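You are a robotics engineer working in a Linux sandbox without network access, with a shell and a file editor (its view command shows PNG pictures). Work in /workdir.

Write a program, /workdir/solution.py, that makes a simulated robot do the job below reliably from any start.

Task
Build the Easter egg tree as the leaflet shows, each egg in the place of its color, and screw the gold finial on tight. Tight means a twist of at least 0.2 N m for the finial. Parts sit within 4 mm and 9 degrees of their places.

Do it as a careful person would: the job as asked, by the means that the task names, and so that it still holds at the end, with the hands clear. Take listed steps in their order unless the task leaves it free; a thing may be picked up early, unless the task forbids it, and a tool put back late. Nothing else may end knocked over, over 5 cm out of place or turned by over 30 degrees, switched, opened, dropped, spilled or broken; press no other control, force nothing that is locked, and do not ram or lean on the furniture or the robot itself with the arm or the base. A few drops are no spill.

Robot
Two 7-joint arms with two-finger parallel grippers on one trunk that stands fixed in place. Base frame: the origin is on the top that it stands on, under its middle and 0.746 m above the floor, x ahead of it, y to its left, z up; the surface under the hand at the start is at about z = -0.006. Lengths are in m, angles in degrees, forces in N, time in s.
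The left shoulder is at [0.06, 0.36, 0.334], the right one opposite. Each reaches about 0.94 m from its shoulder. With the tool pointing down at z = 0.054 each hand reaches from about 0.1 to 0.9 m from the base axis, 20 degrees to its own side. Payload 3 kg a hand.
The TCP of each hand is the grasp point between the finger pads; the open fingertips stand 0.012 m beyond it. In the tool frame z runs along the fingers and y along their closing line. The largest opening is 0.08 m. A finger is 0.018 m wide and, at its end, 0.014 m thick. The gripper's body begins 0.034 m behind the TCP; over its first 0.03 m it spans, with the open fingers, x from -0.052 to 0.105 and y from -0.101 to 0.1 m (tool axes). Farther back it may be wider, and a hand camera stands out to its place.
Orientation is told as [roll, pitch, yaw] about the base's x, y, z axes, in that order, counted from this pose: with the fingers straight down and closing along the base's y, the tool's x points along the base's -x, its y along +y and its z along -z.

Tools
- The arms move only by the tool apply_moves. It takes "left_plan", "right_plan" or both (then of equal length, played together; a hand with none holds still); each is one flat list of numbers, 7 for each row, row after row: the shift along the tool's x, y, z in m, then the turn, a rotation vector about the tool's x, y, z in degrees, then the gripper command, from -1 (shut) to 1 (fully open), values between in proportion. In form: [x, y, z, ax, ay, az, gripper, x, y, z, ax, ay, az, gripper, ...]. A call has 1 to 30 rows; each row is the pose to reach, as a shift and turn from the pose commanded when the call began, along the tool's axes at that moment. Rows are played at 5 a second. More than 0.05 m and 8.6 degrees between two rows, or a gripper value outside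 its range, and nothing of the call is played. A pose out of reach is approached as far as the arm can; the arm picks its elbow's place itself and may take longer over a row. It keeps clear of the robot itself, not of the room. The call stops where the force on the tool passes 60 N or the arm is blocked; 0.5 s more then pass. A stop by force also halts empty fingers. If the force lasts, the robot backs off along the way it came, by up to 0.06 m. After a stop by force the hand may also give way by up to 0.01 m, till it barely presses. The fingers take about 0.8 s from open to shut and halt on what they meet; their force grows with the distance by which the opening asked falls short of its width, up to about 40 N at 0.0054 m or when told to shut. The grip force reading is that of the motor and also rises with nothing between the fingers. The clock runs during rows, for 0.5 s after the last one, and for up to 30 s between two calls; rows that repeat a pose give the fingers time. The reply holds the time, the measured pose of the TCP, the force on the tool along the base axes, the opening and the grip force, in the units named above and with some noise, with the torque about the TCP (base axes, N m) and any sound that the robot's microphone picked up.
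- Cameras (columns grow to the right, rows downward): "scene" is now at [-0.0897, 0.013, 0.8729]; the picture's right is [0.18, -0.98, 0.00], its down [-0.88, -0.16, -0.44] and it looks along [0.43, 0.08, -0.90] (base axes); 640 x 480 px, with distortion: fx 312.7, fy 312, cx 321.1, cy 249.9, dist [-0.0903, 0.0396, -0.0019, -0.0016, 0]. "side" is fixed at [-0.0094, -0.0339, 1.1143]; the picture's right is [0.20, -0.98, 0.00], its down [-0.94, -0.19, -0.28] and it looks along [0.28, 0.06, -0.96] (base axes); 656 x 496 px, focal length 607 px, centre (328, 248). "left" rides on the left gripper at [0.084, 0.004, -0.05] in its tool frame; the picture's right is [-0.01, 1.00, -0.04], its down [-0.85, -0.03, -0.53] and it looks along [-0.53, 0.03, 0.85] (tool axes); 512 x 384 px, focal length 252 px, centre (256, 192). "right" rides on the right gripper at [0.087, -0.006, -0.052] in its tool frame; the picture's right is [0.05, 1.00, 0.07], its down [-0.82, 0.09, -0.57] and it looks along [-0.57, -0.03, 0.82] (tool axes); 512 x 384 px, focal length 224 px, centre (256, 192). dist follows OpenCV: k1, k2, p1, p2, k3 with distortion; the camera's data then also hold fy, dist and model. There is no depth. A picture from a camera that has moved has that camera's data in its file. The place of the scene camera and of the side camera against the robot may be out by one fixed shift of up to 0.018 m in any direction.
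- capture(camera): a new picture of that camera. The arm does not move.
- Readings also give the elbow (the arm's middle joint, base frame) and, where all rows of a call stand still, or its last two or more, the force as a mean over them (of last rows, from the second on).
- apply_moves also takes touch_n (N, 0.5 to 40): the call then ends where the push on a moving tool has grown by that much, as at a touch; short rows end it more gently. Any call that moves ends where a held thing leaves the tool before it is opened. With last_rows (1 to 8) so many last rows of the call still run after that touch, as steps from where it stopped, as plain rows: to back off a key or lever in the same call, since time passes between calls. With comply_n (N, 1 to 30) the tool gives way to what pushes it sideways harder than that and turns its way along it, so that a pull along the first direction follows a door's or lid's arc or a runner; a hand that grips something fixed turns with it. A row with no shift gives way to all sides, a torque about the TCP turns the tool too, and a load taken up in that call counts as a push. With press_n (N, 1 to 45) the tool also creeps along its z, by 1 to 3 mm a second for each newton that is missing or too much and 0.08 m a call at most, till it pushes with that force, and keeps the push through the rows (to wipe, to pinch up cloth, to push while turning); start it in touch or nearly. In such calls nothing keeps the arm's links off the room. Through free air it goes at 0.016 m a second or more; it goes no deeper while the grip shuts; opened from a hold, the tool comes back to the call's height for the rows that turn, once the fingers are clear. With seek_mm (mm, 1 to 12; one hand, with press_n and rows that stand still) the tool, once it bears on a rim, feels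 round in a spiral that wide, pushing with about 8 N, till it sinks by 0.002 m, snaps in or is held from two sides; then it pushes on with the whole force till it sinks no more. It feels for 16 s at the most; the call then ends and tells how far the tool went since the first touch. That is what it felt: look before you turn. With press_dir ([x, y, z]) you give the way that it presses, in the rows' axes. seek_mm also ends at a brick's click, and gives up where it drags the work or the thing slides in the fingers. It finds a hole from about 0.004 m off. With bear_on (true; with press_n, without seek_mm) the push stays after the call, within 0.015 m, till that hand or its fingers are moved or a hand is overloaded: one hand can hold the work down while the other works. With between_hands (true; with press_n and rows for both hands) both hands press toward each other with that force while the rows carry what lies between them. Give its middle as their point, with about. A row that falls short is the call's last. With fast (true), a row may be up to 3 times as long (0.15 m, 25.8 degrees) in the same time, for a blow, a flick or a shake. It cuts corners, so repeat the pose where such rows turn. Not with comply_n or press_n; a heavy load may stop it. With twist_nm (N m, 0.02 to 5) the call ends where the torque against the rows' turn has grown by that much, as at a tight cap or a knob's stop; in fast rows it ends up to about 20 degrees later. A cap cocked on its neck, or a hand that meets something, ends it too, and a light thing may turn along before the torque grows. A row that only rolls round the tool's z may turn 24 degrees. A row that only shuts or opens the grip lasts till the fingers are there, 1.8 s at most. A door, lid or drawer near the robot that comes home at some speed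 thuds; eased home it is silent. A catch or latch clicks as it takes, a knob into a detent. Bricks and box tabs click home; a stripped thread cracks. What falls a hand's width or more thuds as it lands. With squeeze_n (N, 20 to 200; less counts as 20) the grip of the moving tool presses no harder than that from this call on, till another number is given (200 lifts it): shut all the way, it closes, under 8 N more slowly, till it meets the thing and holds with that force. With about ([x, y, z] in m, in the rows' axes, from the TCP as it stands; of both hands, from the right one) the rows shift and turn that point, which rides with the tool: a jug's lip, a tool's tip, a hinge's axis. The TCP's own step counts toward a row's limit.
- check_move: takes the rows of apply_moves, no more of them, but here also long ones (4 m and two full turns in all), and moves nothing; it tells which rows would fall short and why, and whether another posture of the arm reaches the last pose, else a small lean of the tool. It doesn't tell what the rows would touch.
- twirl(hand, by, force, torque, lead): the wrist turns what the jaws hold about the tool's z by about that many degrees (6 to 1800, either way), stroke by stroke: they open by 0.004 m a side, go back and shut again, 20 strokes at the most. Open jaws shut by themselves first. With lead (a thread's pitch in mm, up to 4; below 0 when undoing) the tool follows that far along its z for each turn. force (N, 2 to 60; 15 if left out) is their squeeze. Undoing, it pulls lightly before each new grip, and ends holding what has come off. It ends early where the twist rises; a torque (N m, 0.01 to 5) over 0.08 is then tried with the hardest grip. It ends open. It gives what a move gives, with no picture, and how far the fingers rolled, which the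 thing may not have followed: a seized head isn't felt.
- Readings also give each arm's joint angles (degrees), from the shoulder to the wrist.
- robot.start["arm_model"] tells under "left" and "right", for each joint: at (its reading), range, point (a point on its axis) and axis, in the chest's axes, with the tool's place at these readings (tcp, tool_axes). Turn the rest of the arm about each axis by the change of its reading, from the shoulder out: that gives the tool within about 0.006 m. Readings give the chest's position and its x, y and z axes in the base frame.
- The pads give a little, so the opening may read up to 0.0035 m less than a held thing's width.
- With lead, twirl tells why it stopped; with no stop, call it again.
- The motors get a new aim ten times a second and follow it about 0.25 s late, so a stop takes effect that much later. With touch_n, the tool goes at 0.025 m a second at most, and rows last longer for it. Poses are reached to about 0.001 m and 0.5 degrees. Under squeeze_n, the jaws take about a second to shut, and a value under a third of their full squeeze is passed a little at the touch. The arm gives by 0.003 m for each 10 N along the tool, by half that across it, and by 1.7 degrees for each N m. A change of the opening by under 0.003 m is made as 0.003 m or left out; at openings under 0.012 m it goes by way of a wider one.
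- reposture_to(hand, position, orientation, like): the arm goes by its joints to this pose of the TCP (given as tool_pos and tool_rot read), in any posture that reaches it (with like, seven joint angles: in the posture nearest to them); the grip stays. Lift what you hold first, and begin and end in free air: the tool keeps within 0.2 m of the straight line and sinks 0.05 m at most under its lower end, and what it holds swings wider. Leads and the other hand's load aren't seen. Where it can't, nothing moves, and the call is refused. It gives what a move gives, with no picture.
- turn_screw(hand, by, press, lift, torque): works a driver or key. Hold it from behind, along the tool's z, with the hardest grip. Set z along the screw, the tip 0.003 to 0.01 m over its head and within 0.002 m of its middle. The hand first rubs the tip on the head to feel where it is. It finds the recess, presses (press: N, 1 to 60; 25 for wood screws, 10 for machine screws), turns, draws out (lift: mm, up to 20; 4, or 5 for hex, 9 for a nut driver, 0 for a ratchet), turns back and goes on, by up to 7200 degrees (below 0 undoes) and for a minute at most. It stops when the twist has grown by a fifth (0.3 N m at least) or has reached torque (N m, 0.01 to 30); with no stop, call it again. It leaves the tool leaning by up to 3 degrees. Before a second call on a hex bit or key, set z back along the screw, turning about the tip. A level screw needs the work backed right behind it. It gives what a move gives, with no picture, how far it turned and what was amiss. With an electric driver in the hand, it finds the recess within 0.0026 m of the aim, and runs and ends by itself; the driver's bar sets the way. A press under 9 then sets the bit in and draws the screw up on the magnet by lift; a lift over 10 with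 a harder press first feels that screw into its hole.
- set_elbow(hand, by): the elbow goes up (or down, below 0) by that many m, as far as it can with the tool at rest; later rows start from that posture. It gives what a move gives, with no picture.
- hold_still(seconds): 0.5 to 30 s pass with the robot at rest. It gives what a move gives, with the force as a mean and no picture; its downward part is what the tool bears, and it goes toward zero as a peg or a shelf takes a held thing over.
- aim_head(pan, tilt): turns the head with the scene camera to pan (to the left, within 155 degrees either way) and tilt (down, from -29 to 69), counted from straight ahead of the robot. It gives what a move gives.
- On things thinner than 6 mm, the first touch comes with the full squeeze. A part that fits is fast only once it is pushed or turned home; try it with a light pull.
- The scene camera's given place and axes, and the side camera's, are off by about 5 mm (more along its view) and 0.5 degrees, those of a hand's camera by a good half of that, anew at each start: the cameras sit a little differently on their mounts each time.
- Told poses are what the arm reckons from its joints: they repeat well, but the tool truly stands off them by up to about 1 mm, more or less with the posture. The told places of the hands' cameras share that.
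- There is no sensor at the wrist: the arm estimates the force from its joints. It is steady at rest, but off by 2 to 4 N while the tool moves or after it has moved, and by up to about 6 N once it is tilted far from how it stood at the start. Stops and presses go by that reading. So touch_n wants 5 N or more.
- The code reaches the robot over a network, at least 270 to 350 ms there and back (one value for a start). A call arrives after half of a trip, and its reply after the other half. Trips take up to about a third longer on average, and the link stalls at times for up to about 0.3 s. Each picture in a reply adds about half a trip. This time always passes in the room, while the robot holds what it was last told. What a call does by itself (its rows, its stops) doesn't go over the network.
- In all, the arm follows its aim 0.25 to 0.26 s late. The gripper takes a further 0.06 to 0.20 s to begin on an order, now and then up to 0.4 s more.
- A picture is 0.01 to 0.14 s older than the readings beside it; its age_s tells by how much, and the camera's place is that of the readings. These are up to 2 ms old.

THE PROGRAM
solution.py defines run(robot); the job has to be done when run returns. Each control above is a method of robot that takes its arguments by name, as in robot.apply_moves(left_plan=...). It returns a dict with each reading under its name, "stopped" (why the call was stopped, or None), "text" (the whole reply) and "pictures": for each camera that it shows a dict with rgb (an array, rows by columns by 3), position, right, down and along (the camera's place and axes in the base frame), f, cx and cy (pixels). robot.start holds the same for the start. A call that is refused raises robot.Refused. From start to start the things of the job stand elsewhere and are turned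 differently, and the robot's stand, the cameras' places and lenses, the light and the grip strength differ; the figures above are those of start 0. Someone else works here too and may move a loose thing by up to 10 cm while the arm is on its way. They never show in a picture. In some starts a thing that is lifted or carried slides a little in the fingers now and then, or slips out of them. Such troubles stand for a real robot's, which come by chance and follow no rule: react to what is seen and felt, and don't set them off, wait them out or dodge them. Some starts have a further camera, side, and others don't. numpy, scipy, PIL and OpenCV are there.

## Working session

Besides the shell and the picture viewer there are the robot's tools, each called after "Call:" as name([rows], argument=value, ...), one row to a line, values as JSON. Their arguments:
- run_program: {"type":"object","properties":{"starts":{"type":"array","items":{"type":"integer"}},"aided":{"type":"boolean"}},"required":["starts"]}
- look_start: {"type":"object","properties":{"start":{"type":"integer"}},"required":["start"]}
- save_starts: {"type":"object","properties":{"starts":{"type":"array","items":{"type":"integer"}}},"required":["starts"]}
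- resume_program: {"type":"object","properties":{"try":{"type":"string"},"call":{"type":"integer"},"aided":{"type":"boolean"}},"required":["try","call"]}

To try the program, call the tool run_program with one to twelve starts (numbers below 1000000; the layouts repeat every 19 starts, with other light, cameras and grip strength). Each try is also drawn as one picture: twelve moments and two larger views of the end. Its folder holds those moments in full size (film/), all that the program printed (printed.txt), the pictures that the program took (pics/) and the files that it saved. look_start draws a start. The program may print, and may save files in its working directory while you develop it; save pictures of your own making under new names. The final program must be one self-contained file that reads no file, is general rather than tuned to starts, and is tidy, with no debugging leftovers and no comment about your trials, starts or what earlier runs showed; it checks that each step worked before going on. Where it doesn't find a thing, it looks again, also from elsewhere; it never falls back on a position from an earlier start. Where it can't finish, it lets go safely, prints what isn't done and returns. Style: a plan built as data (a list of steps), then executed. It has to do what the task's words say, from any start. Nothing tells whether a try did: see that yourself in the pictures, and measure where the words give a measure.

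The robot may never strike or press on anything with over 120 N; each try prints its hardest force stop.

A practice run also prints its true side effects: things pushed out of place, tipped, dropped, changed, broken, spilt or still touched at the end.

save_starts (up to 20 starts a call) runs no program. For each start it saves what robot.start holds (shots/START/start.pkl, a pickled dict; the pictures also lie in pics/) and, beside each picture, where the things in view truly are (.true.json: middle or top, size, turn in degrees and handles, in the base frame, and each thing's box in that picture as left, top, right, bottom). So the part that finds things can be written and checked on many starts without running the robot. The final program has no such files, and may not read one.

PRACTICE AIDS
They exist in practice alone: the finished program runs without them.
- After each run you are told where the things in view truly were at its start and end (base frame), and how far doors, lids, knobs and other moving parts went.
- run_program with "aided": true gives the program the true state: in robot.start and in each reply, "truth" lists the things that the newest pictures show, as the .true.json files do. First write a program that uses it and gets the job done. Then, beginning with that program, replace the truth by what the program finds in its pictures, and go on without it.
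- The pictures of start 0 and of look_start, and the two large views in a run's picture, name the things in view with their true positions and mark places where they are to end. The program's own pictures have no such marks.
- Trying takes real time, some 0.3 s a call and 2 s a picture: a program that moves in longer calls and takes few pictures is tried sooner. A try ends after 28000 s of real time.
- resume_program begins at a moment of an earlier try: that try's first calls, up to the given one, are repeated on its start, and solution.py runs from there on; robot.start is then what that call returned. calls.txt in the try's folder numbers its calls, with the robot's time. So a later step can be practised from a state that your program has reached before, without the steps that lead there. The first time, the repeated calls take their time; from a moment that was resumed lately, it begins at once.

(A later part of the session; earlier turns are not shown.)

```bash
cd /workdir && cat src/p1_arm.py
```

```text
# ---------------------------------------------------------------- obstacles

def chain(a, b, radius, spacing=None):
    """Balls (x, y, z, radius) strung from a to b."""
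    a, b = np.asarray(a, float), np.asarray(b, float)
    count = int(np.ceil(length(b - a) / (spacing or radius))) + 1
    return np.c_[np.linspace(a, b, count), np.full(count, radius)]


def placed(pose, balls):
    return np.c_[pose(balls[:, :3]), balls[:, 3]]


def swollen(balls, by):
    return balls + (0, 0, 0, by)


class Box:
    SIGNS = np.array(list(itertools.product((-1, 1), repeat=3)))

    def __init__(self, low, high, pose=None):
        pose = (pose or Pose()) @ Pose(p=np.add(low, high) / 2)
        half = np.abs(np.subtract(high, low)) / 2
        self.corners = pose(self.SIGNS * half)
        self.slabs = np.column_stack([pose.R.T, pose.p @ pose.R, half])


def box_gap(boxes, points):
    """Distance of each point from the nearest of the boxes."""
    slabs = np.vstack([np.zeros((0, 5))] + [box.slabs for box in boxes])
    flat = points.reshape(-1, 3)
    over = (np.abs(slabs[:, :3] @ flat.T - slabs[:, 3:4]) - slabs[:, 4:]).reshape(len(boxes), 3, len(flat))
    gaps = np.sqrt((np.maximum(over, 0) ** 2).sum(1)) + np.minimum(over.max(1), 0)
    return gaps.min(0, initial=1).reshape(points.shape[:-1])


NO_BALLS = np.zeros((0, 4))


class Obstacles:
    def __init__(self, boxes=(), balls=()):
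        self.boxes = list(boxes)
        self.balls = np.vstack([NO_BALLS, *balls])

    def __add__(self, other):
        return Obstacles(self.boxes + other.boxes, [self.balls, other.balls])

    def near(self, points, reach):
        flat = points.reshape(-1, 3)
        span = reach + self.balls[:, 3:]
        return self.balls[((self.balls[:, :3] > flat.min(0) - span) & (self.balls[:, :3] < flat.max(0) + span)).all(1)]

    def gap(self, points, reach=0.15):
        """Distance of each point from the nearest obstacle."""
        gap, balls = box_gap(self.boxes, points), self.near(points, reach)
        if len(balls):
            apart = cdist(balls[:, :3], points.reshape(-1, 3))
            apart -= balls[:, 3:]
            gap = np.minimum(gap, apart.min(0).reshape(gap.shape))
        return gap


# ---------------------------------------------------------------- the robot's shape

def about(axis, angles):
    """Rotations about the y (1) or z (2) axis, one for each angle."""
    i, j = (2, 0) if axis == 1 else (0, 1)
    R = np.zeros((len(angles), 3, 3))
    R[:, axis, axis] = 1
    R[:, i, i] = R[:, j, j] = np.cos(angles)
    R[:, j, i] = np.sin(angles)
    R[:, i, j] = -R[:, j, i]
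    return R


class Linkage:
    """One arm's kinematics and bulk. The left arm is the right one's mirror image."""

    CAPSULES = (  # link, one end, other end, radius; in the axes of the link
        (0, (0, -0.075, 0), (0, 0.075, 0), 0.058),
        (1, (0, 0, 0.05), (0, 0, 0.27), 0.062),
        (2, (0, -0.056, 0), (0, 0.056, 0), 0.058),
        (2, (-0.05, -0.03, 0.04), (-0.0825, 0, 0.17), 0.06),
        (3, (0, 0.04, -0.2), (0, 0.085, -0.12), 0.042),
        (3, (0, 0.088, -0.09), (0, 0.085, -0.04), 0.046),
        (3, (0, 0, 0), (0, 0.08, 0), 0.053),
        (4, (-0.088, 0, -0.038), (-0.088, 0, 0.07), 0.048),
    )
    SHOULDER_BALLS, WRIST_BALLS = 6, 7

    def __init__(self, start, side):
        model = start["arm_model"][side]
        points = np.array(model["point"])
        self.mirror = np.diag([1.0, 1.0 if side == "right" else -1.0, 1.0])
        self.low, self.high = np.radians(model["range"]).T
        self.shoulder = points[0] + start["chest position"]
        self.upper = length(points[2] - points[1])
        self.crank = length(points[3] - points[2])
        self.fore = np.sqrt(length(points[4] - points[3]) ** 2 - self.crank ** 2)
        reach = np.array(model["tcp"]) - points[4]
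        along = abs(reach @ unit(model["axis"][6]))
        self.wrist_to_tool = np.array([-np.sqrt(reach @ reach - along ** 2), 0, along])
        self.bulk = [(link, chain(a, b, radius, 0.045)) for link, a, b, radius in self.CAPSULES]
        self.radii = np.concatenate([balls[:, 3] for _, balls in self.bulk])
        self.owners = np.concatenate([np.full(len(balls), link) for link, balls in self.bulk])
        foot = self.shoulder * [1, 1, 0]
        self.column = np.vstack([chain(foot, self.shoulder, 0.062, 0.03), chain(foot, foot + 0.06 * EZ, 0.076, 0.03),
                                 chain(foot + [-0.04, 0, 0.03], foot + [-0.08, 0, 0.03], 0.095)])

    def links(self, q):
        """Axes and origins of the links and the tool, for the right arm and from its shoulder."""
        q = np.atleast_2d(q)
        zero = np.zeros((len(q), 3))
        first = about(2, q[:, 0])
        upper = first @ about(1, q[:, 1]) @ about(2, q[:, 2])
        elbow = upper @ [self.crank, 0, self.upper]
        lower = upper @ about(1, q[:, 3])
        wrist = elbow + lower @ [-self.crank, 0, self.fore]
        fore = lower @ about(2, q[:, 4])
        last = fore @ about(1, q[:, 5])
        return [(first, zero), (upper, zero), (lower, elbow), (fore, wrist), (last, wrist),
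                (last @ about(2, q[:, 6]), wrist + last @ self.wrist_to_tool)]

    def tools(self, q):
        R, p = self.links(q)[-1]
        return self.mirror @ R @ self.mirror, p @ self.mirror + self.shoulder

    def tool(self, q):
        R, p = self.tools(q)
        return Pose(R[0], p[0])

    def centres(self, q):
        links = self.links(q)
        found = [links[k][1][:, None] + balls[:, :3] @ links[k][0].transpose(0, 2, 1) for k, balls in self.bulk]
        return np.concatenate(found, 1) @ self.mirror + self.shoulder

    def fold_gap(self, centres):
        """Room between the shoulder and the forearm."""
        shoulder, forearm = self.owners == 0, self.owners >= 3
        apart = length(centres[:, shoulder, None] - centres[:, None, forearm])
        return (apart - self.radii[shoulder, None] - self.radii[forearm]).min((1, 2))

    def slack(self, q):
        """Degrees left to the nearest joint limit."""
        return np.degrees(np.minimum(q - self.low, self.high - q).min(-1))

    def solutions(self, pose):
        """All postures that reach a pose, sampled along the last joint."""
        q7 = np.tile(np.arange(self.low[6], self.high[6], np.radians(0.75)), 2)
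        last = self.mirror @ pose.R @ self.mirror @ about(2, -q7)
        wrist = (pose.p - self.shoulder) @ self.mirror - last @ self.wrist_to_tool
        a, b = np.hypot(self.upper, self.crank), np.hypot(self.fore, self.crank)
        with np.errstate(invalid="ignore", divide="ignore"):
            q4 = np.arccos(((wrist ** 2).sum(1) - a * a - b * b) / (2 * a * b))
            q4 += np.arctan2(self.crank, self.upper) + np.arctan2(self.crank, self.fore)
            u = -(about(1, -q4) @ [self.crank, 0, self.upper] + [-self.crank, 0, self.fore])
            v = -np.einsum("nji,nj->ni", last, wrist)
            spread = np.arccos(u[:, 2] / np.hypot(v[:, 0], v[:, 2])) * np.repeat([1, -1], len(q7) // 2)
        q6 = wrap(np.arctan2(-v[:, 0], v[:, 2]) + spread, 2 * np.pi)
        q5 = np.arctan2(0, u[:, 0]) - np.arctan2(v[:, 1], v[:, 0] * np.cos(q6) + v[:, 2] * np.sin(q6))
        upper = last @ about(1, -q6) @ about(2, -q5) @ about(1, -q4)
        found = []
        for sign in (1, -1):
            q1 = np.arctan2(sign * upper[:, 1, 2], sign * upper[:, 0, 2])
            q2 = sign * np.arccos(np.clip(upper[:, 2, 2], -1, 1))
            q3 = np.arctan2(sign * upper[:, 2, 1], -sign * upper[:, 2, 0])
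            found.append(np.stack([q1, q2, q3, q4, wrap(q5, 2 * np.pi), q6, q7], 1))
        q = np.vstack(found)
        q = q[np.isfinite(q).all(1)]
        return q[self.slack(q) > 1.5]

    def follow(self, q, pose):
        """The postures that least joint motion leads to from each q, and whether they get there."""
        R, p = self.mirror @ pose.R @ self.mirror, (pose.p - self.shoulder) @ self.mirror
        for _ in range(4):
            first, upper, lower, fore, last, tool = self.links(q)
            error = np.c_[p - tool[1], 0.5 * np.cross(tool[0], R[None], axis=1).sum(2)]
            axes = np.stack([first[0][..., 2], first[0][..., 1], upper[0][..., 2], lower[0][..., 1],
                             fore[0][..., 2], fore[0][..., 1], last[0][..., 2]], 1)
            pivots = np.stack([first[1]] * 3 + [lower[1], fore[1], fore[1], tool[1]], 1)
            JT = np.concatenate([np.cross(axes, tool[1][:, None] - pivots), axes], 2)
            q = q + (JT @ np.linalg.solve(JT.transpose(0, 2, 1) @ JT + 1e-5 * np.eye(6), error[..., None]))[..., 0]
        return q, np.abs(error).max(1) < 1e-3


class Hand:
    """The gripper with its camera, as boxes in the tool's axes."""

    def __init__(self, camera, side):
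        root, cube = np.array([0.022, 0, -0.088]), camera([0, 0, -0.014])
        grip_side = 1 if side == "right" else -1
        self.body = [
            Box((-0.022, -0.103, -0.1), (0.022, 0.103, -0.034)),
            Box((-0.053, -0.019, -0.082), (-0.02, 0.019, -0.044)),
            Box((-0.034, -0.034, -0.11), (0.034, 0.034, -0.08)),
            Box((-0.026, 0, -0.15), (0.026, 0.1 * grip_side, -0.1)),
            Box((-0.016, -0.016, -0.03), (0.016, 0.016, 0.001), camera),
            Box((-0.007, -0.007, 0), (0.007, 0.007, length(cube - root)), Pose(swing(EZ, cube - root), root)),
        ]
        self.balls = np.vstack([chain((0, -0.08, -0.065), (0, 0.08, -0.065), 0.045), chain((-0.035, 0, -0.062), cube, 0.028),
                                chain((0, -0.04, -0.01), (0, 0.04, -0.01), 0.03)])

    @staticmethod
    @functools.cache
    def fingers(opening):
        shapes = ((0.009, 0, 0.0145, -0.007, 0.012), (0.009, 0.003, 0.02, -0.017, -0.007),
                  (0.0105, 0.009, 0.028, -0.034, -0.017))
        return [Box((-wide, sign * (opening / 2 + inner), back), (wide, sign * (opening / 2 + outer), front))
                for wide, inner, outer, back, front in shapes for sign in (-1, 1)]

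    @staticmethod
    def gap(boxes, R, p, obstacles, reach):
        """Clearance of these boxes at each of the tool's poses."""
        corners = np.vstack([box.corners for box in boxes])
        gap = box_gap(obstacles.boxes, p[:, None] + corners @ R.transpose(0, 2, 1)).min(1)
        balls = obstacles.near(p, reach)
        offsets = balls[:, :3] - p[:, None]
        pose, ball = np.nonzero(length(offsets) - balls[:, 3] < reach)
        if len(pose):
            local = np.einsum("nj,nji->ni", offsets[pose, ball], R[pose])
            np.minimum.at(gap, pose, box_gap(boxes, local) - balls[ball, 3])
        return gap

    def body_gap(self, R, p, obstacles):
        return self.gap(self.body, R, p, obstacles, 0.21)

    def finger_gap(self, R, p, obstacles, opening):
        return self.gap(self.fingers(opening), R, p, obstacles, 0.12)


def stacked(poses):
    return np.array([pose.R for pose in poses]), np.array([pose.p for pose in poses])


def densify(poses, step=0.02, degrees=8.0):
    dense = [poses[0]]
    for a, b in zip(poses, poses[1:]):
        count = max(1, int(np.ceil(max(length(b.p - a.p) / step, a.angle_to(b) / degrees))))
        dense += [a.toward(b, k / count) for k in range(1, count + 1)]
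    return dense


# ---------------------------------------------------------------- one arm in motion

FULL_OPENING = 0.08
TRUNK = np.vstack([chain((0, 0, -0.01), (0, 0, 0.03), 0.054, 0.01), chain((-0.01, 0, 0.05), (-0.01, 0, 0.3), 0.05, 0.02),
                   chain((-0.02, 0, 0.3), (-0.12, 0, 0.9), 0.06, 0.04)])


class Arm:
    """Plans one arm's ways clear of the room, and plays them."""

    def __init__(self, robot, side):
        self.robot, self.side, self.sign = robot, side, 1 if side == "left" else -1
        self.linkage = Linkage(robot.start, side)
        self.told_mount = told_tool(robot.start, side).inv @ told_camera(robot.start["pictures"][side])
        self.mount = self.told_mount
        self.hand = Hand(self.mount, side)
        self.other = None
        self.surroundings = Obstacles
        self.load = NO_BALLS
        self.rest = np.radians([-8 if side == "left" else 6, -30, 0, 148, 0, 62, 0])
        self.parked = self.staying = False
        self.trail, self.failures = [], []
        self.read(robot.start)
        self.aim = self.tool
        self.grip = self.width

    # -- readings

    def read(self, reply):
        self.reply = reply
        self.tool = told_tool(reply, self.side)
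        self.q = np.radians(reply[self.side + "_joint angles"])
        self.width = reply[self.side + "_grip_width"]

    def ask(self, control, **arguments):
        """Calls a control and takes in its readings. After a stop, both tools aim at where they are."""
        reply = getattr(self.robot, control)(**arguments)
        for arm in self, self.other:
            arm.read(reply)
            if reply["stopped"]:
                arm.aim = arm.tool

    def bulk(self):
        """Balls round the arm where it is to be while the other one works."""
        q = self.q if self.staying else self.rest
        return np.vstack([np.c_[self.linkage.centres(q)[0], self.linkage.radii], self.linkage.column,
                          placed(self.linkage.tool(q), np.vstack([self.hand.balls, self.load]))])

    # -- planning

    def robot_obstacles(self):
        return Obstacles(balls=[TRUNK, swollen(self.other.bulk(), 0.02)])

    def arm_gap(self, q, obstacles):
        centres, radii = self.linkage.centres(q), self.linkage.radii
        first, last = Linkage.SHOULDER_BALLS, -Linkage.WRIST_BALLS
        gap = ((obstacles + self.robot_obstacles()).gap(centres[:, first:]) - radii[first:]).min(1)
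        own = Obstacles(balls=[swollen(self.linkage.column, 0.02)]).gap(centres[:, last:]) - radii[last:]
        return np.minimum.reduce([gap, own.min(1), self.linkage.fold_gap(centres)])

    def hand_gaps(self, R, p, obstacles, opening, load=NO_BALLS):
        """Clearances of the hand's body, its fingers and its load at each pose, less what the robot keeps from itself."""
        robot = np.vstack([self.other.bulk(), self.linkage.column])
        wide, close = (obstacles + Obstacles(balls=[swollen(TRUNK, margin - 0.014), swollen(robot, margin)])
                       for margin in (0.028, 0.014))
        carried = np.ones(len(p))
        if len(load):
            carried = (close.gap(p[:, None] + load[:, :3] @ R.transpose(0, 2, 1), 0.06) - load[:, 3]).min(1)
        return np.c_[self.hand.body_gap(R, p, wide), self.hand.finger_gap(R, p, close, opening), carried]

    def misgivings(self, R, p):
        """The cost of poses like those at which things have gone wrong before."""
        count = np.zeros(len(p))
        for pose in self.failures:
            count += (length(p - pose.p) < 0.012) & ((R * pose.R).sum((1, 2)) > 1 + 2 * np.cos(np.radians(22)))
        return np.where(count > 1, np.inf, 2.5 * count)

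    def awkwardness(self, q):
        degrees = np.degrees(q)
        cramped = np.maximum(0, 1 - self.linkage.slack(q) / 12) + np.maximum(0, degrees[:, 5] - 125) / 8
        twisted = (degrees[:, 2] / 90) ** 2 + (degrees[:, 4] / 140) ** 2 + ((degrees[:, 0] - 25) / 150) ** 2
        return 2 * cramped + twisted + 0.1 * np.abs(q - self.q).max(1)

    def postures(self, pose, count=8):
        """A varied handful of the least awkward postures for a pose."""
        q = self.linkage.solutions(pose)
        q = q[np.argsort(self.awkwardness(q))]
        chosen = []
        while len(q) and len(chosen) < count:
            chosen.append(q[0])
            q = q[np.abs(q - q[0]).max(1) > np.radians(20)]
        return np.array(chosen).reshape(-1, 7)

    def posture_for(self, poses, obstacles):
        """(cost, posture at the first pose) from which the arm can go through all poses, or None."""
        first = self.postures(poses[0])
        if not len(first):
            return None
        q, fine, trail = first, np.ones(len(first), bool), [first]
        for pose in densify(poses, 0.05, 15)[1:]:
            q, arrived = self.linkage.follow(q, pose)
            fine &= arrived & (self.linkage.slack(q) > 1.5)
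            trail.append(q)
        if not fine.any():
            return None
        trail = np.array(trail)[:, fine]
        gap = self.arm_gap(trail.reshape(-1, 7), obstacles).reshape(len(trail), -1).min(0)
        cost = self.awkwardness(trail.reshape(-1, 7)).reshape(len(trail), -1).max(0) + np.maximum(0, 0.05 - gap) * 40
        cost[gap < 0.012] = np.inf
        best = np.argmin(cost)
        return (cost[best], trail[0, best]) if np.isfinite(cost[best]) else None

    def gaps(self, q, obstacles):
        """Clearances of the arm, the hand's body, the fingers and the load, in each posture."""
        hand = self.hand_gaps(*self.linkage.tools(q), obstacles, self.width, self.load)
        return np.c_[self.arm_gap(q, obstacles), hand]

    # -- moving

    def travel(self, goal):
        """Goes to a posture through free air; the other arm makes room first."""
        if not self.other.staying:
            self.other.park()
        self.parked = False
        for q in Route(self, goal, self.surroundings()).find():
            self.trail = self.trail[-8:] + [q]
            self.sweep_to(q)

    def park(self):
        if not self.parked:
            stayed, self.other.staying = self.other.staying, True
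            try:
                self.travel(self.rest)
            finally:
                self.other.staying = stayed
            self.parked = True

    def sweep_to(self, goal, depth=0):
        """One straight move of the joints, halved where the robot would refuse it or correct the tool's way or lean."""
        axes, places = self.linkage.tools(np.linspace(self.q, goal, 15))
        strays = length(places - np.linspace(places[0], places[-1], 15)).max() > 0.13
        dips = places[:, 2].min() < places[[0, -1], 2].min() - 0.03
        sways = length(axes[:, 2] - unit(np.linspace(axes[0, 2], axes[-1, 2], 15))).max() > (0.05 if len(self.load) else 0.12)
        if depth >= 3 or not (strays or dips or sways):
            pose = self.linkage.tool(goal)
            angles = Rotation.from_matrix(pose.R @ DOWN).as_euler("xyz", degrees=True)
            try:
                self.ask("reposture_to", hand=self.side, position=pose.p.tolist(), orientation=angles.tolist(),
                         like=np.degrees(goal).tolist())
                return self.arrive(pose)
            except self.robot.Refused:
                if depth >= 3:
                    return self.move(*map(Pose, axes[2::2], places[2::2]))
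        for part in ((self.q + goal) / 2, goal):
            self.sweep_to(part, depth + 1)

    def arrive(self, pose):
        self.check_load()
        if self.reply["stopped"] or length(self.tool.p - pose.p) > 4 * MM or self.tool.angle_to(pose) > 2:
            self.aim = self.tool
            raise Trouble(f"the {self.side} arm did not arrive: {self.reply['stopped'] or 'it fell short'}")
        self.aim = pose

    def play(self, poses, **options):
        """Plays one row for each pose; tells whether the call was stopped or fell short."""
        command = float(np.clip(2 * self.grip / FULL_OPENING - 1, -1, 1))
        for k in range(0, len(poses), 30):
            steps = [self.aim.inv @ pose for pose in poses[k:k + 30]]
            rows = np.array([[*step.p, *np.degrees(rotvec(step.R)), command] for step in steps]).round(7)
            rows[:, 5] = np.unwrap(rows[:, 5], period=360)
            try:
                self.ask("apply_moves", **{self.side + "_plan": rows.ravel().tolist()}, **options)
            except self.robot.Refused as refusal:
                raise Trouble(f"the {self.side} arm would not move: {refusal}") from None
            halted = self.reply["stopped"] or "out of reach" in self.reply["text"]
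            self.aim = self.tool if halted else poses[k:k + 30][-1]
            self.check_load()
            if halted:
                return True
        return False

    def check_load(self):
        if len(self.load) and "left the tool" in self.reply["text"]:
            self.width = self.robot.hold_still(seconds=1)[self.side + "_grip_width"]
        if len(self.load) and self.width < 7 * MM:
            self.load, self.aim = NO_BALLS, self.tool
            raise Trouble(f"the part has left the {self.side} hand")

    def move(self, *poses, step=0.03):
        """Straight moves of the tool through free air."""
        self.play(densify([self.aim, *poses], step)[1:])
        self.arrive(poses[-1])

    def trim(self, pose):
        """Makes up for what the tool is still short of a pose, unless something is in its way."""
        for _ in range(2):
            if length(pose.p - self.tool.p) > 0.35 * MM or self.tool.angle_to(pose) > 0.6:
                self.play([self.aim @ self.tool.inv @ pose])
            if length(self.reply[self.side + "_contact_force"]) > 9:
                self.play([self.tool])
                return

    def feel(self, goal, touch=6.0, step=0.005):
        """A slow straight move that ends at a touch; tells whether it did. A touch counts when it repeats."""
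        for attempt in range(5):
            before = self.tool.p
            if not self.play(densify([self.aim, goal], step, 3)[1:], touch_n=touch):
                return False
            if attempt and length(self.tool.p - before) < 1.2 * MM:
                break
        return True

    def open_to(self, width):
        self.grip = width
        self.play([self.aim])

    def shut(self, squeeze):
        self.grip = 0.0
        self.play([self.aim], squeeze_n=squeeze)

    def roll_room(self, sense):
        """By how many degrees the wrist can still roll clockwise (1) or back (-1)."""
        limit = self.linkage.high[6] if sense != self.sign else self.linkage.low[6]
        return max(np.degrees(abs(limit - self.q[6])) - 35, 1)

    def roll(self, centre, degrees, advance=0.0, pace=20.0, **options):
        """Rolls the tool about its own direction through a centre; gives the degrees that it has rolled."""
        start, before = self.aim, self.q[6]
        shares = np.linspace(0, 1, int(np.ceil(abs(degrees) / pace)) + 1)[1:]
        poses = [start.turned_about(centre, turn(start.z, share * degrees)).shifted(share * advance * start.z) for share in shares]
        return -self.sign * np.degrees(self.q[6] - before) if self.play(poses, **options) else degrees

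    def twist(self):
        """The torque against a clockwise roll."""
        return -self.tool.z @ self.reply[self.side + "_wrist_torque"]


def fixed_parts(arms):
    return np.vstack([TRUNK] + [arm.linkage.column for arm in arms])


class Route:
    """Finds postures to pass through, by straight moves of the joints, from an arm's present posture to a goal."""

    WANTED = np.array([0.03, 0.022, 0.022, 0.018])  # clearances of the arm, the hand's body, the fingers and the load
    CHECKS = np.array([28, 28, 24, 24, 10, 12, 7])  # for each radian of each joint

    def __init__(self, arm, goal, obstacles):
        self.arm, self.linkage, self.obstacles, self.ends = arm, arm.linkage, obstacles, np.array([arm.q, goal])
        self.at_ends, self.caution = arm.gaps(self.ends, obstacles) - 2 * MM, 1.0

    def find(self):
        for self.caution in 1.0, 0.4, 0.15:
            postures = [self.ends[1]] if self.passable(*self.ends) else self.by_stopovers() or self.by_groping()
            if postures:
                return postures
        raise Trouble(f"no clear way for the {self.arm.side} arm")

    def clear(self, q):
        """Which postures have room enough; less will do near ends that are tight themselves."""
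        away = np.abs(q[:, None] - self.ends).max(2)
        needed = np.minimum(self.caution * self.WANTED, (self.at_ends + self.caution * 0.03 * away[..., None]).min(1))
        return (self.arm.gaps(q, self.obstacles) >= needed).all(1)

    def line(self, a, b):
        return np.linspace(a, b, int(np.abs(b - a) @ self.CHECKS) + 3)

    def passable(self, a, b):
        q = self.line(a, b)
        return self.clear(q[2::5]).all() and self.clear(q).all()

    def stopovers(self):
        """Postures that the arm has come by, and others above and between the ends."""
        found = list(self.arm.trail)
        for q in np.linspace(*self.ends, 5):
            pose = self.linkage.tool(q)
            for shift in ((0, 0, 0.05), (0, 0, 0.12), (-0.07, 0, 0.05), (0.06, 0, 0.1), (-0.09, 0, -0.04),
                          (0, 0, 0.29 - pose.p[2]), -0.08 * pose.z):
                options = self.linkage.solutions(pose.shifted(shift))
                if len(options):
                    found.append(options[np.argmin(length(options - q))])
            found += [np.r_[np.radians([swung, -25, 0, 143, 0, 62]), q[6]] for swung in (10, 40)]
        return np.array(found)

    def by_stopovers(self):
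        extra = self.stopovers()
        nodes = np.vstack([self.ends, extra[self.clear(extra)]])
        places, proven = self.linkage.tools(nodes)[1], set()
        cost = np.abs(nodes[:, None] - nodes).max(2) + 3 * length(places[:, None] - places) + 0.3
        for _ in range(150):
            _, before = dijkstra(cost, indices=0, return_predecessors=True)
            if before[1] < 0:
                break
            path = [1]
            while path[0]:
                path.insert(0, int(before[path[0]]))
            for edge in zip(path, path[1:]):
                if edge not in proven and not self.passable(nodes[edge[0]], nodes[edge[1]]):
                    cost[edge] = cost[edge[::-1]] = 0
                    break
                proven.add(edge)
            else:
                return list(nodes[path[1:]])
        return None

    def by_groping(self):
        """Grows trails of clear moves from both ends till two of them meet."""
        low = np.maximum(self.ends.min(0) - 0.8, self.linkage.low + 0.05)
        high = np.minimum(self.ends.max(0) + 0.8, self.linkage.high - 0.05)
        trails = [[[end]] for end in self.ends]
        for k, target in enumerate(np.random.default_rng(0).uniform(low, high, (2500, 7))):
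            if self.grow(trails[k % 2], target, 14) and self.grow(trails[1 - k % 2], trails[k % 2][-1][-1], None):
                out, back = trails[0][-1], trails[1][-1]
                if np.allclose(out[-1], back[-1]):
                    return self.shortened(out + back[-2::-1])
        return None

    def grow(self, trails, target, steps):
        """Extends the nearest trail toward a target; tells whether it got anywhere."""
        trail = trails[np.argmin(np.abs([trail[-1] for trail in trails] - target) @ self.CHECKS)]
        q = self.line(trail[-1], target)[1:steps]
        free = np.cumprod(self.clear(q)).sum()
        if free:
            trails.append(trail + [q[free - 1]])
        return free > 0

    def shortened(self, trail):
        postures = []
        while len(trail) > 1:
            trail = trail[next(k for k in range(len(trail) - 1, 0, -1) if k == 1 or self.passable(trail[0], trail[k])):]
            postures.append(trail[0])
        return postures
```

```bash
cd /workdir && sed -n 50,135p src/p0_head.py; cat dev/debug.py; cat dev/spy.py; tail -40 solution.py; ls runs | head -20
```

```text
    if length(axis) < 1e-9:
        axis = np.cross(a, EX if abs(unit(a)[0]) < 0.9 else EY)
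    return turn(axis, angle_between(a, b))


def heading(v):
    return float(np.degrees(np.arctan2(v[1], v[0])))


def level(degrees):
    """The horizontal direction with this heading."""
    return turn(EZ, degrees)[:, 0]


def wrap(degrees, period=360.0):
    return (degrees + period / 2) % period - period / 2


class Pose:
    """A rigid placement: the axes as the columns of R, and the origin p."""

    def __init__(self, R=None, p=(0, 0, 0)):
        self.R = np.eye(3) if R is None else np.asarray(R, float)
        self.p = np.array(p, float)

    def __matmul__(self, other):
        return Pose(self.R @ other.R, self.R @ other.p + self.p)

    def __call__(self, points):
        return np.asarray(points, float) @ self.R.T + self.p

    def local(self, points):
        return (np.asarray(points, float) - self.p) @ self.R

    def shifted(self, by):
        return Pose(self.R, self.p + by)

    def nudged(self, six):
        """Shifted and turned along its own axes (m, then radians)."""
        return self @ Pose(Rotation.from_rotvec(six[3:6]).as_matrix(), six[:3])

    def turned_about(self, point, rotation):
        return Pose(rotation @ self.R, point + rotation @ (self.p - point))

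    def angle_to(self, other):
        return float(np.degrees(length(rotvec(self.R.T @ other.R))))

    def toward(self, other, share):
        step = self.inv @ other
        return self.nudged(np.r_[step.p, rotvec(step.R)] * share)

    @property
    def inv(self):
        return Pose(self.R.T, -self.R.T @ self.p)

    @property
    def x(self):
        return self.R[:, 0]

    @property
    def y(self):
        return self.R[:, 1]

    @property
    def z(self):
        return self.R[:, 2]


DOWN = np.diag([-1.0, 1.0, -1.0])


def tool_axes(yaw, tilt=0.0):
    """Fingers down, the camera looking along yaw; a positive tilt raises the camera."""
    return turn(EZ, yaw) @ turn(EY, tilt) @ DOWN


def told_tool(reply, side):
    angles = reply[side + "_tool_rot"]
    return Pose(Rotation.from_euler("xyz", angles, degrees=True).as_matrix() @ DOWN, reply[side + "_tool_pos"])


def told_camera(data):
    axes = np.stack([data["right"], data["down"], data["along"]], 1)
    return Pose(Rotation.from_matrix(axes).as_matrix(), data["position"])



# ---- development wrapper
import builtins,traceback
_run=run; _print=builtins.print; SPY=[None]; BUILD=[None]
import sys
def print(*a):
    _print(*a); log('PRINT',*a)
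    if sys.exc_info()[0] not in (None,Trouble): log('BUG',traceback.format_exc()); _print('BUG',traceback.format_exc())
def _f(v,k=1000,n=1): return np.round(np.asarray(v)*k,n).tolist()
def true_of(t):
    if t.pose is None or not SPY[0].truth: return ''
    c=t.pose((0,0,(t.shape.top-t.shape.foot)/2)); U=[u for u in SPY[0].truth if t.kind in u['name'] and (t.kind in('bead','stand') or u['name'].split()[0]==t.name.split()[0])]
    if not U: return ''
    u=min(U,key=lambda u:length(c-u['centre'])); return 'ERR %s tilt %.0f/%s'%(_f(c-u['centre']),angle_between(t.pose.z,EZ),u['tilt'])+(' yaw %.1f/%s'%(heading(t.pose.x),u['yaw']) if t.kind=='branch' else '')
def hook(cls,name,after,before=None):
    old=getattr(cls,name)
    def new(s,*a,**k):
        t0=time.time(); b=before and before(s,*a,**k); r=old(s,*a,**k); after(s,a,k,r,time.time()-t0,b); return r
    setattr(cls,name,new)
def state(B):
    tag=SPY[0].n
    keep=[(o,o.robot) for o in [B,B.eyes,*B.arms]]
    for o,_ in keep: o.robot=None
    import types
    class P(pickle.Pickler):
        def persistent_id(s,o):
            if isinstance(o,(type,types.FunctionType)) and getattr(o,'__module__',None)==Builder.__module__: return o.__qualname__
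    try: P(open('state_%d.pkl'%tag,'wb')).dump(B)
    except Exception as e: log('no state',e)
    for o,r in keep: o.robot=r
def load_state(path):
    class U(pickle.Unpickler):
        def persistent_load(s,n): return eval(n,globals())
    return U(open(path,'rb')).load()
def _step(s,step):
    BUILD[0]=s; SPY[0].tag=step.text; log('==== STEP',step.text,'call',SPY[0].n); state(s)
hook(Builder,'attempt',lambda s,a,k,r,t,b:log('==== done' if r else '==== FAILED',a[0].text,'%.0fs'%t,true_of(a[0].thing) if a[0].thing else ''),_step)
hook(Builder,'prepare',lambda s,a,k,r,t,b:[log('scale',s.bench.kit.scale,'stand',_f(s.bench.stand.pose.p),heading(s.bench.mat.x),'%.0fs'%t)]+[log('  ',x.name,x.state,x.pose and _f(x.pose.p),true_of(x)) for x in s.bench.things])
hook(Finder,'fit',lambda s,a,k,r,t,b:(len(a)<4 or r.support>0.3) and len(a[1]) and log('    fit',a[0].name,'sup %.2f n %d'%(r.support,r.count),'d',_f(r.pose.p-b.p),'%.1f'%r.pose.angle_to(b)),lambda s,*a,**k:a[3] if len(a)>3 else a[0].pose)
hook(Finder,'in_hand',lambda s,a,k,r,t,b:log('    in hand',r,'sup %.2f/%.2f'%(LAST[0].support,max(f.support for f in LAST[1:])),'d',_f((a[0].pose.p-b.p)@a[2].R),_f(rotvec(a[0].pose.R@b.R.T)@a[2].R,57.3),true_of(a[0]),'%.1fs'%t),lambda s,*a:LAST.clear() or a[0].pose)
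hook(Finder,'find_lost',lambda s,a,k,r,t,b:log('  find_lost',r,'%.1fs'%t,[(x.name,x.state,x.pose and _f(x.pose.p),true_of(x)) for x in b][:3]),lambda s,*a:s.bench.having('lost'))
hook(Planner,'to_take',lambda s,a,k,r,t,b:log('  to_take',a[0].name,'ghost' if len(a)>2 else '',r and (round(float(r[0]),2),r[1].arm.side,_f(r[1].path[-1].p),'tilt %.0f'%np.degrees(np.arcsin(r[1].path[-1].x[2]))),'%.1fs'%t))
hook(Handler,'approach',lambda s,a,k,r,t,b:log('  seat',_f(r[1].p),'goal',_f(a[0].pose.p)))
hook(Builder,'sits',lambda s,a,k,r,t,b:log('  sits',a[0].thing.name,r))
LAST=[None]; _fit=fit
def fit(*a,**k):
    LAST.append(_fit(*a,**k)); del LAST[:-60]; return LAST[-1]
def patch_state(B):
    for a in B.arms: a.trail=getattr(a,'trail',[]); a.failures=getattr(a,'failures',[]); a.hand=Hand(a.told_mount,a.side); a.linkage.owners=np.concatenate([np.full(len(balls), link) for link, balls in a.linkage.bulk])
Builder.TRIES=4
RESUME=None
def run(robot):
    robot=SPY[0]=Spy(robot); t0=time.time()
    try:
        if RESUME:
            B=load_state(RESUME); robot.n=int(RESUME.split('_')[-1][:-4])
            for o in [B,B.eyes,*B.arms]: o.robot=robot
            patch_state(B)
            B.plan,full=[s for s in B.plan],B.plan
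            for step in full:
                if not step.done and not B.attempt(step) and step.action not in (Builder.clear_ground,Builder.set_egg): break
            B.finish()
        else: _run(robot)
        B=BUILD[0]
        if B and robot.truth:
            robot.capture(camera='scene')
            for s in B.plan:
                if s.thing: log('FINAL',s.text,s.thing.state,true_of(s.thing))
    except Exception: log(traceback.format_exc()); raise
    finally:
        pickle.dump(dict(start=robot.start,shots=robot.shots),open('shots.pkl','wb')); import resource; print('wall %.0f robot %.0f calls %d rss %d'%(time.time()-t0,robot.wall,robot.n,resource.getrusage(0).ru_maxrss/1000))

import pickle,time
LOGF=open('log.txt','w',buffering=1)
def log(*a): LOGF.write(' '.join(map(str,a))+'\n')
class Spy:
    def __init__(s,r): s.r=r; s.start=r.start; s.Refused=r.Refused; s.truth=r.start.get('truth') or []; s.n=0; s.shots=[]; s.last=r.start; s.tag=''; s.wall=0
    def __getattr__(s,name):
        def f(**k):
            t0=time.time()
            try: r=getattr(s.r,name)(**k)
            except s.Refused as e: log('REFUSED',name,e,{a:(np.round(b,3).tolist() if not isinstance(b,str) else b) for a,b in k.items()}); raise
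            s.wall+=time.time()-t0; s.n+=1
            if r.get('truth'): s.truth=r['truth']
            side=k.get('hand') or ('left' if 'left_plan' in k else 'right')
            if name=='reposture_to' and r['stopped']: log('WANTED',np.round(k['like']))
            if name=='capture':
                c=k['camera']; s.shots.append(dict(tag=s.tag,n=s.n,cam=c,data=r['pictures'][c],width=s.last.get(c+'_grip_width'),truth=r.get('truth'))); log(s.n,'capture',c,'#%d'%(len(s.shots)-1))
            elif 't' in r:
                s.last=r
                log(s.n,r['t'],name[:5],side[0],r[side+'_tool_pos'],r[side+'_tool_rot'],'F',r[side+'_contact_force'],r[side+'_wrist_torque'][2],'w',r[side+'_grip_width'],np.round(r[side+'_joint angles']).astype(int).tolist() if name[0]=='r' else '',['touch' if 'changed by as much' in l else l[:150] for l in r['text'].split('\n') if not l.startswith(('left_','right_','chest','head','t:','left joints','right joints','stops so'))] or '')
            else: log(s.n,name,r['text'][:200])
            return r
        return f

    @property
    def y(self):
        return self.R[:, 1]

    @property
    def z(self):
        return self.R[:, 2]


DOWN = np.diag([-1.0, 1.0, -1.0])


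def tool_axes(yaw, tilt=0.0):
    """Fingers down, the camera looking along yaw; a positive tilt raises the camera."""
    return turn(EZ, yaw) @ turn(EY, tilt) @ DOWN


def told_tool(reply, side):
    angles = reply[side + "_tool_rot"]
    return Pose(Rotation.from_euler("xyz", angles, degrees=True).as_matrix() @ DOWN, reply[side + "_tool_pos"])


def told_camera(data):
    axes = np.stack([data["right"], data["down"], data["along"]], 1)
    return Pose(Rotation.from_matrix(axes).as_matrix(), data["position"])



def run(robot):
    def tr():
        T=robot.capture(camera='right')['truth']
        return {u['name'][:7]:u['yaw'] for u in T if 'fin' in u['name'] or 'stand' in u['name'] or 'branch' in u['name']}
    robot.aim_head(pan=150,tilt=-20)
    r=robot.apply_moves(left_plan=[0,0,0,0,0,20,0.2,0,0,0,0,0,40,0.2]); print(tr())
    aim=told_tool(r,'right'); c=np.array([0.371,-0.013,0.058])
    for d in [-2]*7+[2]*7:
        new=aim.turned_about(c,turn(EZ,d)); s=aim.inv@new; aim=new
        r=robot.apply_moves(right_plan=[*s.p,*np.degrees(rotvec(s.R)),-1])
        print(d,r['right_contact_force'],r['right_wrist_torque'][2],list(tr().values()))
036_start20
036_start21
036_start22
036_start23
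036_start24
036_start25
036_start26
037_start23
037_start38
037_start39
037_start40
037_start41
037_start42
038_start41
038_start43
038_start44
038_start45
038_start46
038_start61
039_start57
```

```bash
cd /workdir && cat dev/lg.sh dev/tw.sh; ls runs | wc -l; sed -n 415,428p runs/036_start26/calls.txt | cut -c1-200; dev/lg.sh 036_start26 412 428 220; cat runs/043_start58/printed.txt | head -40; ls runs/043_start58
```

```text
#!/bin/sh
# usage: lg.sh run from_call to_call  (all lines between)
awk -v a=$2 -v b=$3 '/^[0-9]+ /{n=$1} n>=a && n<=b' runs/$1*/log.txt | sed 's/, /,/g' | cut -c1-${4:-200}
#!/bin/sh
# twists per stroke
for d in runs/$1*; do python - $d <<'E'
import re,sys
L=open(sys.argv[1]+'/log.txt').read(); a=L.find('STEP screw'); b=L.find('The finial takes')
rows=[m for m in (re.match(r'(\d+) [\d.]+ apply (\w) (\[.*?\]) (\[.*?\]) F (\[.*?\]) (\S+) w (\S+)(.*)',l) for l in L[a:b].split('\n')) if m]
out=[]
for p,q in zip(rows,rows[1:]):
    if 'torque grew' in p[8]: out.append('S')
    if p[2]==q[2] and float(q[7])-float(p[7])>0.008 and eval(p[3])[2]>0.15: out.append('%.2f'%(float(p[6])-float(q[6])))
print(sys.argv[1],' '.join(out))
E
done
37
415 747.6 s apply_moves
416 751.2 s apply_moves
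417 752.4 s apply_moves
418 753.7 s apply_moves
419 755.3 s apply_moves
420 756.5 s apply_moves
421 757.5 s apply_moves
422 758.8 s apply_moves
423 760.4 s apply_moves
424 761.6 s apply_moves
425 763.0 s apply_moves
426 764.8 s apply_moves
427 766.4 s apply_moves
428 768.2 s apply_moves
412 741.4 apply l [0.3668,-0.0135,0.2147] [0.4,-0.1,33.6] F [0.3,0.5,0.3] 0.03 w 0.0282  
413 744.8 apply l [0.3669,-0.014,0.2139] [0.0,-0.1,135.8] F [0.0,-1.0,-0.7] 0.13 w 0.0282  
414 746.4 apply l [0.3668,-0.0141,0.2139] [-0.1,-0.2,119.8] F [0.6,-0.9,0.7] 0.16 w 0.028  
415 747.6 apply l [0.3668,-0.014,0.2138] [-0.1,-0.2,119.2] F [0.4,-1.2,0.1] 0.03 w 0.04  
416 751.2 apply l [0.3664,-0.0139,0.2141] [0.4,-0.2,34.1] F [0.0,1.6,0.5] -0.08 w 0.04  
417 752.4 apply l [0.3666,-0.014,0.214] [0.4,-0.2,33.8] F [1.0,0.9,0.7] -0.08 w 0.0283  
418 753.7 apply l [0.3667,-0.0139,0.2143] [0.1,-0.4,16.3] F [1.7,0.1,1.0] -0.02 w 0.0282  ['stopped in row 3 (left hand): the torque grew by the amount asked; the commanded pose is now the measured one']
419 755.3 apply l [0.3676,-0.0141,0.2142] [0.0,0.0,2.6] F [3.1,-2.6,1.0] 1.12 w 0.0282  
420 756.5 apply l [0.3666,-0.014,0.2144] [0.5,-0.1,0.4] F [0.2,-0.5,0.2] -0.03 w 0.0402  
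421 757.5 apply l [0.3668,-0.0139,0.2144] [0.1,0.5,0.4] F [-0.3,-0.8,-0.1] -0.05 w 0.0402  
422 758.8 apply l [0.3667,-0.0138,0.2143] [0.1,0.4,0.5] F [-1.0,0.3,0.6] -0.05 w 0.0285  
423 760.4 apply l [0.3681,-0.0138,0.2144] [0.0,0.4,-14.1] F [3.3,-0.8,-0.8] 0.91 w 0.0285  
424 761.6 apply l [0.3673,-0.0141,0.2143] [0.0,0.4,-15.6] F [1.5,-0.4,-1.5] -0.07 w 0.0405  
PRINT The finial takes 0.98 N m after 5.0 turns.
425 763.0 apply r [0.3608,-0.1021,0.0569] [-0.4,59.7,-95.6] F [2.8,-0.7,0.6] 0.11 w 0.0309  
426 764.8 apply r [0.3552,-0.1488,0.0963] [-0.2,60.2,-95.4] F [2.8,-0.5,0.4] 0.14 w 0.0309  
427 766.4 apply l [0.3674,-0.0141,0.2143] [0.0,0.4,-15.6] F [1.5,-0.5,-1.5] -0.07 w 0.0435  
428 768.2 apply l [0.3672,-0.0142,0.2742] [0.0,0.4,-15.6] F [0.4,-1.0,0.3] -0.09 w 0.0435  
['left hand out of reach, approached as far as the arm can: row 5 (row 5: the arm would meet the robot']
{'shorte': (172.0, 0.158, 0), 'finial': (-46.0, 0.206, 0)}
0 0.51 0.43 0.51 0.38 0.25 0.58 0.45 0.41 0.56 0.48 [0.2, 1.6, 3.6] {'shorte': (171.0, 0.158, 0), 'finial': (-86.0, 0.206, 0)}
1 0.55 0.55 0.56 0.42 0.39 0.37 0.54 0.50 0.49 0.43 [4.0, 0.0, 6.2] {'shorte': (171.0, 0.159, 1), 'finial': (-90.0, 0.206, 1)}
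2 0.47 0.22 0.38 0.28 0.54 0.35 0.63 0.38 0.66 0.50 [3.1, -1.5, 1.6] {'shorte': (171.0, 0.158, 0), 'finial': (-90.0, 0.206, 0)}
3 0.60 0.52 0.73 0.54 0.81 0.62 0.86 0.59 0.61 0.73 [5.0, -1.0, 2.3] {'shorte': (170.0, 0.158, 0), 'finial': (-91.0, 0.206, 0)}
4 0.42 0.21 0.46 0.36 0.56 0.44 0.57 0.37 0.49 0.45 [3.8, -0.4, 2.9] {'shorte': (170.0, 0.158, 0), 'finial': (-91.0, 0.206, 0)}
5 0.60 0.48 0.58 0.39 0.61 0.62 0.55 0.58 0.47 0.58 [6.1, 0.9, 4.4] {'shorte': (170.0, 0.159, 0), 'finial': (-92.0, 0.206, 1)}
6 0.43 0.17 0.42 0.15 0.40 0.31 0.34 0.38 0.12 0.31 [2.8, -2.0, 4.0] {'shorte': (170.0, 0.158, 0), 'finial': (-93.0, 0.206, 0)}
7 0.65 0.34 0.57 0.50 0.62 0.52 0.76 0.65 0.33 0.60 [4.0, -0.4, 4.2] {'shorte': (170.0, 0.158, 0), 'finial': (-94.0, 0.206, 0)}
calls.txt
film
film.png
pics
printed.txt
solution.py
```

```bash
cd /workdir && tail -22 runs/043_start58/solution.py
```

```text
def run(robot):
    side='left'
    def mv(a,g,dz=0,**k):
        n=max(1,int(np.ceil(abs(a)/(4 if g<-0.5 else 20))))
        r=robot.apply_moves(**{side+'_plan':[x for i in range(1,n+1) for x in (0,0,dz*i/n,0,0,a*i/n,g)]},**k)
        extra=[l[:100] for l in r['text'].split('\n') if not l.startswith(('left_','right_','chest','head','t:','left joints','right joints','stops so'))]
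        if extra: print(extra)
        return r
    def tr():
        d={}
        for c in 'left','right':
            d.update({u['name'][:6]:(u['yaw'],u['centre'][2],u['tilt']) for u in robot.capture(camera=c)['truth'] if 'fin' in u['name'] or 'stand' in u['name'] or 'shortest' in u['name']})
        return d
    mv(-100,0.0); print(tr())
    for s in range(8):
        z=mv(0,-1,squeeze_n=200)[side+'_wrist_torque'][2]; out=[]; done=0
        for k in range(10):
            r=mv(10,-1,10*1.25e-3/360); done+=10; t=r[side+'_wrist_torque'][2]-z; out.append('%.2f'%t)
            if t>1.3: break
        mv(0,0.0); print(s,' '.join(out),r[side+'_contact_force'],tr())
        mv(-done,0.0)
        if t>1.3: break
```

```bash
cd /workdir && cp runs/043_start58/solution.py solution.py && sed -i 's/mv(-100,0.0); print/mv(-50,0.0); print/; s/for s in range(8):/for s in range(3):/; s/for k in range(10):/for k in range(6):/; s/t>1.3/t>1.8/g' solution.py && tail -8 solution.py
```

```text
    for s in range(3):
        z=mv(0,-1,squeeze_n=200)[side+'_wrist_torque'][2]; out=[]; done=0
        for k in range(6):
            r=mv(10,-1,10*1.25e-3/360); done+=10; t=r[side+'_wrist_torque'][2]-z; out.append('%.2f'%t)
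            if t>1.8: break
        mv(0,0.0); print(s,' '.join(out),r[side+'_contact_force'],tr())
        mv(-done,0.0)
        if t>1.8: break
```

Call:
resume_program(try="036_start26", call=424, aided=true)

```text
start 26: the program ran to its end; ended at 807 s after 36 calls; force stops 0; side effects: et branch0 is still touched; picture: runs/047_start26/film.png
truly, at the start (base frame, m): longest branch middle [0.361, 0.234, 0.024], turned 88.0 degrees; spacer bead middle [0.164, 0.045, 0.008], turned 69.0 degrees; pink peg egg middle [0.403, -0.26, 0.023], turned 175.0 degrees; blue peg egg middle [0.364, -0.431, 0.016], turned 125.0 degrees; long branch middle [0.472, 0.226, 0.024], turned 103.0 degrees; spacer bead middle [0.209, -0.156, 0.016], turned 91.0 degrees; yellow peg egg middle [0.334, -0.263, 0.023], turned -133.0 degrees; green peg egg middle [0.469, -0.43, 0.016], turned -2.0 degrees; short branch middle [0.277, 0.227, 0.02], turned -67.0 degrees; spacer bead middle [0.267, -0.121, 0.016], turned -73.0 degrees; blue peg egg middle [0.22, 0.139, 0.024], turned -104.0 degrees; pink peg egg middle [0.426, -0.372, 0.024], turned -126.0 degrees; shortest branch middle [0.412, 0.218, 0.024], turned 86.0 degrees; spacer bead middle [0.348, -0.123, 0.016], turned 38.0 degrees; green peg egg middle [0.355, -0.315, 0.023], turned -6.0 degrees; yellow peg egg middle [0.344, -0.204, 0.023], turned 55.0 degrees
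truly, at the end (base frame, m): longest branch middle [0.37, -0.013, 0.058], turned -97.0 degrees; spacer bead middle [0.371, -0.013, 0.143], turned -103.0 degrees; pink peg egg middle [0.403, -0.26, 0.023], turned 175.0 degrees; blue peg egg middle [0.364, -0.431, 0.016], turned 125.0 degrees; long branch middle [0.37, -0.013, 0.094], turned -9.0 degrees; spacer bead middle [0.371, -0.013, 0.107], turned 26.0 degrees; yellow peg egg middle [0.334, -0.263, 0.024], turned -133.0 degrees; green peg egg middle [0.469, -0.43, 0.016], turned -2.0 degrees; short branch middle [0.371, -0.013, 0.13], turned 79.0 degrees; spacer bead middle [0.37, -0.012, 0.18], turned -111.0 degrees; blue peg egg middle [0.22, 0.139, 0.024], turned -104.0 degrees; pink peg egg middle [0.426, -0.372, 0.023], turned -126.0 degrees; shortest branch middle [0.37, -0.013, 0.166], turned 168.0 degrees; spacer bead middle [0.371, -0.013, 0.071], turned -15.0 degrees; green peg egg middle [0.355, -0.315, 0.024], turned -6.0 degrees; yellow peg egg middle [0.344, -0.204, 0.024], turned 55.0 degrees
{'shorte': (170.0, 0.166, 0)}
0 0.76 1.17 0.84 1.27 1.10 0.98 [-1.1, 3.2, 4.5] {'shorte': (169.0, 0.166, 1)}
1 0.66 1.21 0.93 0.96 0.35 0.63 [-2.2, 3.4, 3.7] {'shorte': (168.0, 0.166, 1)}
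2 0.78 1.20 0.93 0.79 0.92 0.87 [-0.4, 4.0, 3.2] {'shorte': (168.0, 0.166, 1)}
```

```bash
cd /workdir && cat dev/o5.py && for r in 039 040; do python -m dev.o5 $r; done 2>&1 | cut -c1-260
```

```text
from dev.st import *
import re
for d in sorted(glob.glob('runs/%s*'%sys.argv[1])):
    try: S=shots(d[5:])
    except Exception as e: continue
    L=open(d+'/log.txt').read(); mat=float(re.search(r'^scale \S+ stand \[.*?\] (\S+)',L,re.M).group(1))
    out=[]; last={}
    for s in S:
        if s['truth']: last[s['tag']]=s['truth']
    for tag,T in last.items():
        if tag.startswith(('thread','screw','look')):
            y={u['name'].split()[0]:u for u in T if 'branch' in u['name'] and u['centre'][2]>0.045}
            out.append(' '.join('%+.0f'%wrap(y[n]['yaw']-mat,90) for n in('longest','long','short','shortest') if n in y))
    print(d[5:],'%5.1f'%mat,' | '.join(out),flush=True)
039_start57   1.7 +0 | +0 | +0 +1 | +0 +1 | +0 +1 -2 | +0 +0 -2 | +0 +1 -2 +0 | +0 +1 -2 +0 | +0 +0 -3 -2 | -1 -1 -3 -2
039_start58  -5.4 +0 | +0 | +0 +0 | +0 +0 | +0 +0 +0 | +0 +0 +0 | +0 +0 +0 -1 | +0 +0 +0 -1 | -1 -2 -2 -3 | -1 -2 -3 -3
039_start59   1.4 +1 | +1 | -0 +1 | +1 +1 | -0 +1 +1 | -0 +1 +1 | -0 +1 -0 -0 | -0 +1 -0 -0 | -0 -0 -0 -1 | -0 -0 -1 -1
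039_start60  -6.5 -0 | -0 | -0 -0 | -0 -0 | -0 -0 -1 | -0 -0 -1 | -0 -0 -0 -0 | -0 -0 -0 -0 | -0 -1 -2 -2 | -0 -1 -2 -2
039_start62   6.4 -0 | -0 | -0 -0 | -0 +1 | -0 +1
039_start63   5.1 -0 | -0 | -0 -0 | -0 -0 | -0 -0 -0 | -0 -0 -0 | -0 -0 -0 -0 | -0 -0 -0 -0 | -0 -1 -1 -2 | -0 -1 -1 -2
040_start62   6.4 -0 | -0 | -0 -0 | -0 -0 | -0 +1 +1 | -0 +1 +1 | -0 +1 +1 -0 | -0 -0 +1 -1 | -0 -0 -1 -3 | -0 -1 -1 -3
040_start64  -4.3 +3 | +3 | +3 -1 | +3 -1 | +3 -1 -1 | +3 -1 -1 | +3 -1 +0 +0 | +3 -1 +0 +0 | +2 -3 -4 -5 | +2 -3 -5 -6
040_start65  -1.9 -0 | -0 | -0 -0 | -0 -0 | -0 -0 -0 | -0 -0 -0 | -0 -0 -0 -0 | -0 -0 -0 -0 | -0 -1 -1 -2 | -1 -1 -2 -2
040_start80   6.4 +1 | +1 | +1 -0 | +1 -0 | +1 -0 -0 | +1 -0 -0 | +1 -0 -0 +1 | +1 -0 -0 +1 | +1 -0 -1 -1 | +1 -0 -1 -1
040_start81   6.4 -0 | -0 | -0 -0 | -0 -0 | -0 -0 -0 | -0 -0 -0 | -0 -0 -0 -0 | -0 -0 -0 -0 | -1 -2 -2 -3 | -2 -3 -3 -4
040_start83  -4.2 +0 | +0 | +0 +0 | +0 +0 | +0 +0 +0 | +0 +0 +0 | +0 -1 -1 -10 | +0 -1 -1 -10 | -1 -3 -3 -6 | -1 -3 -3 -6
```

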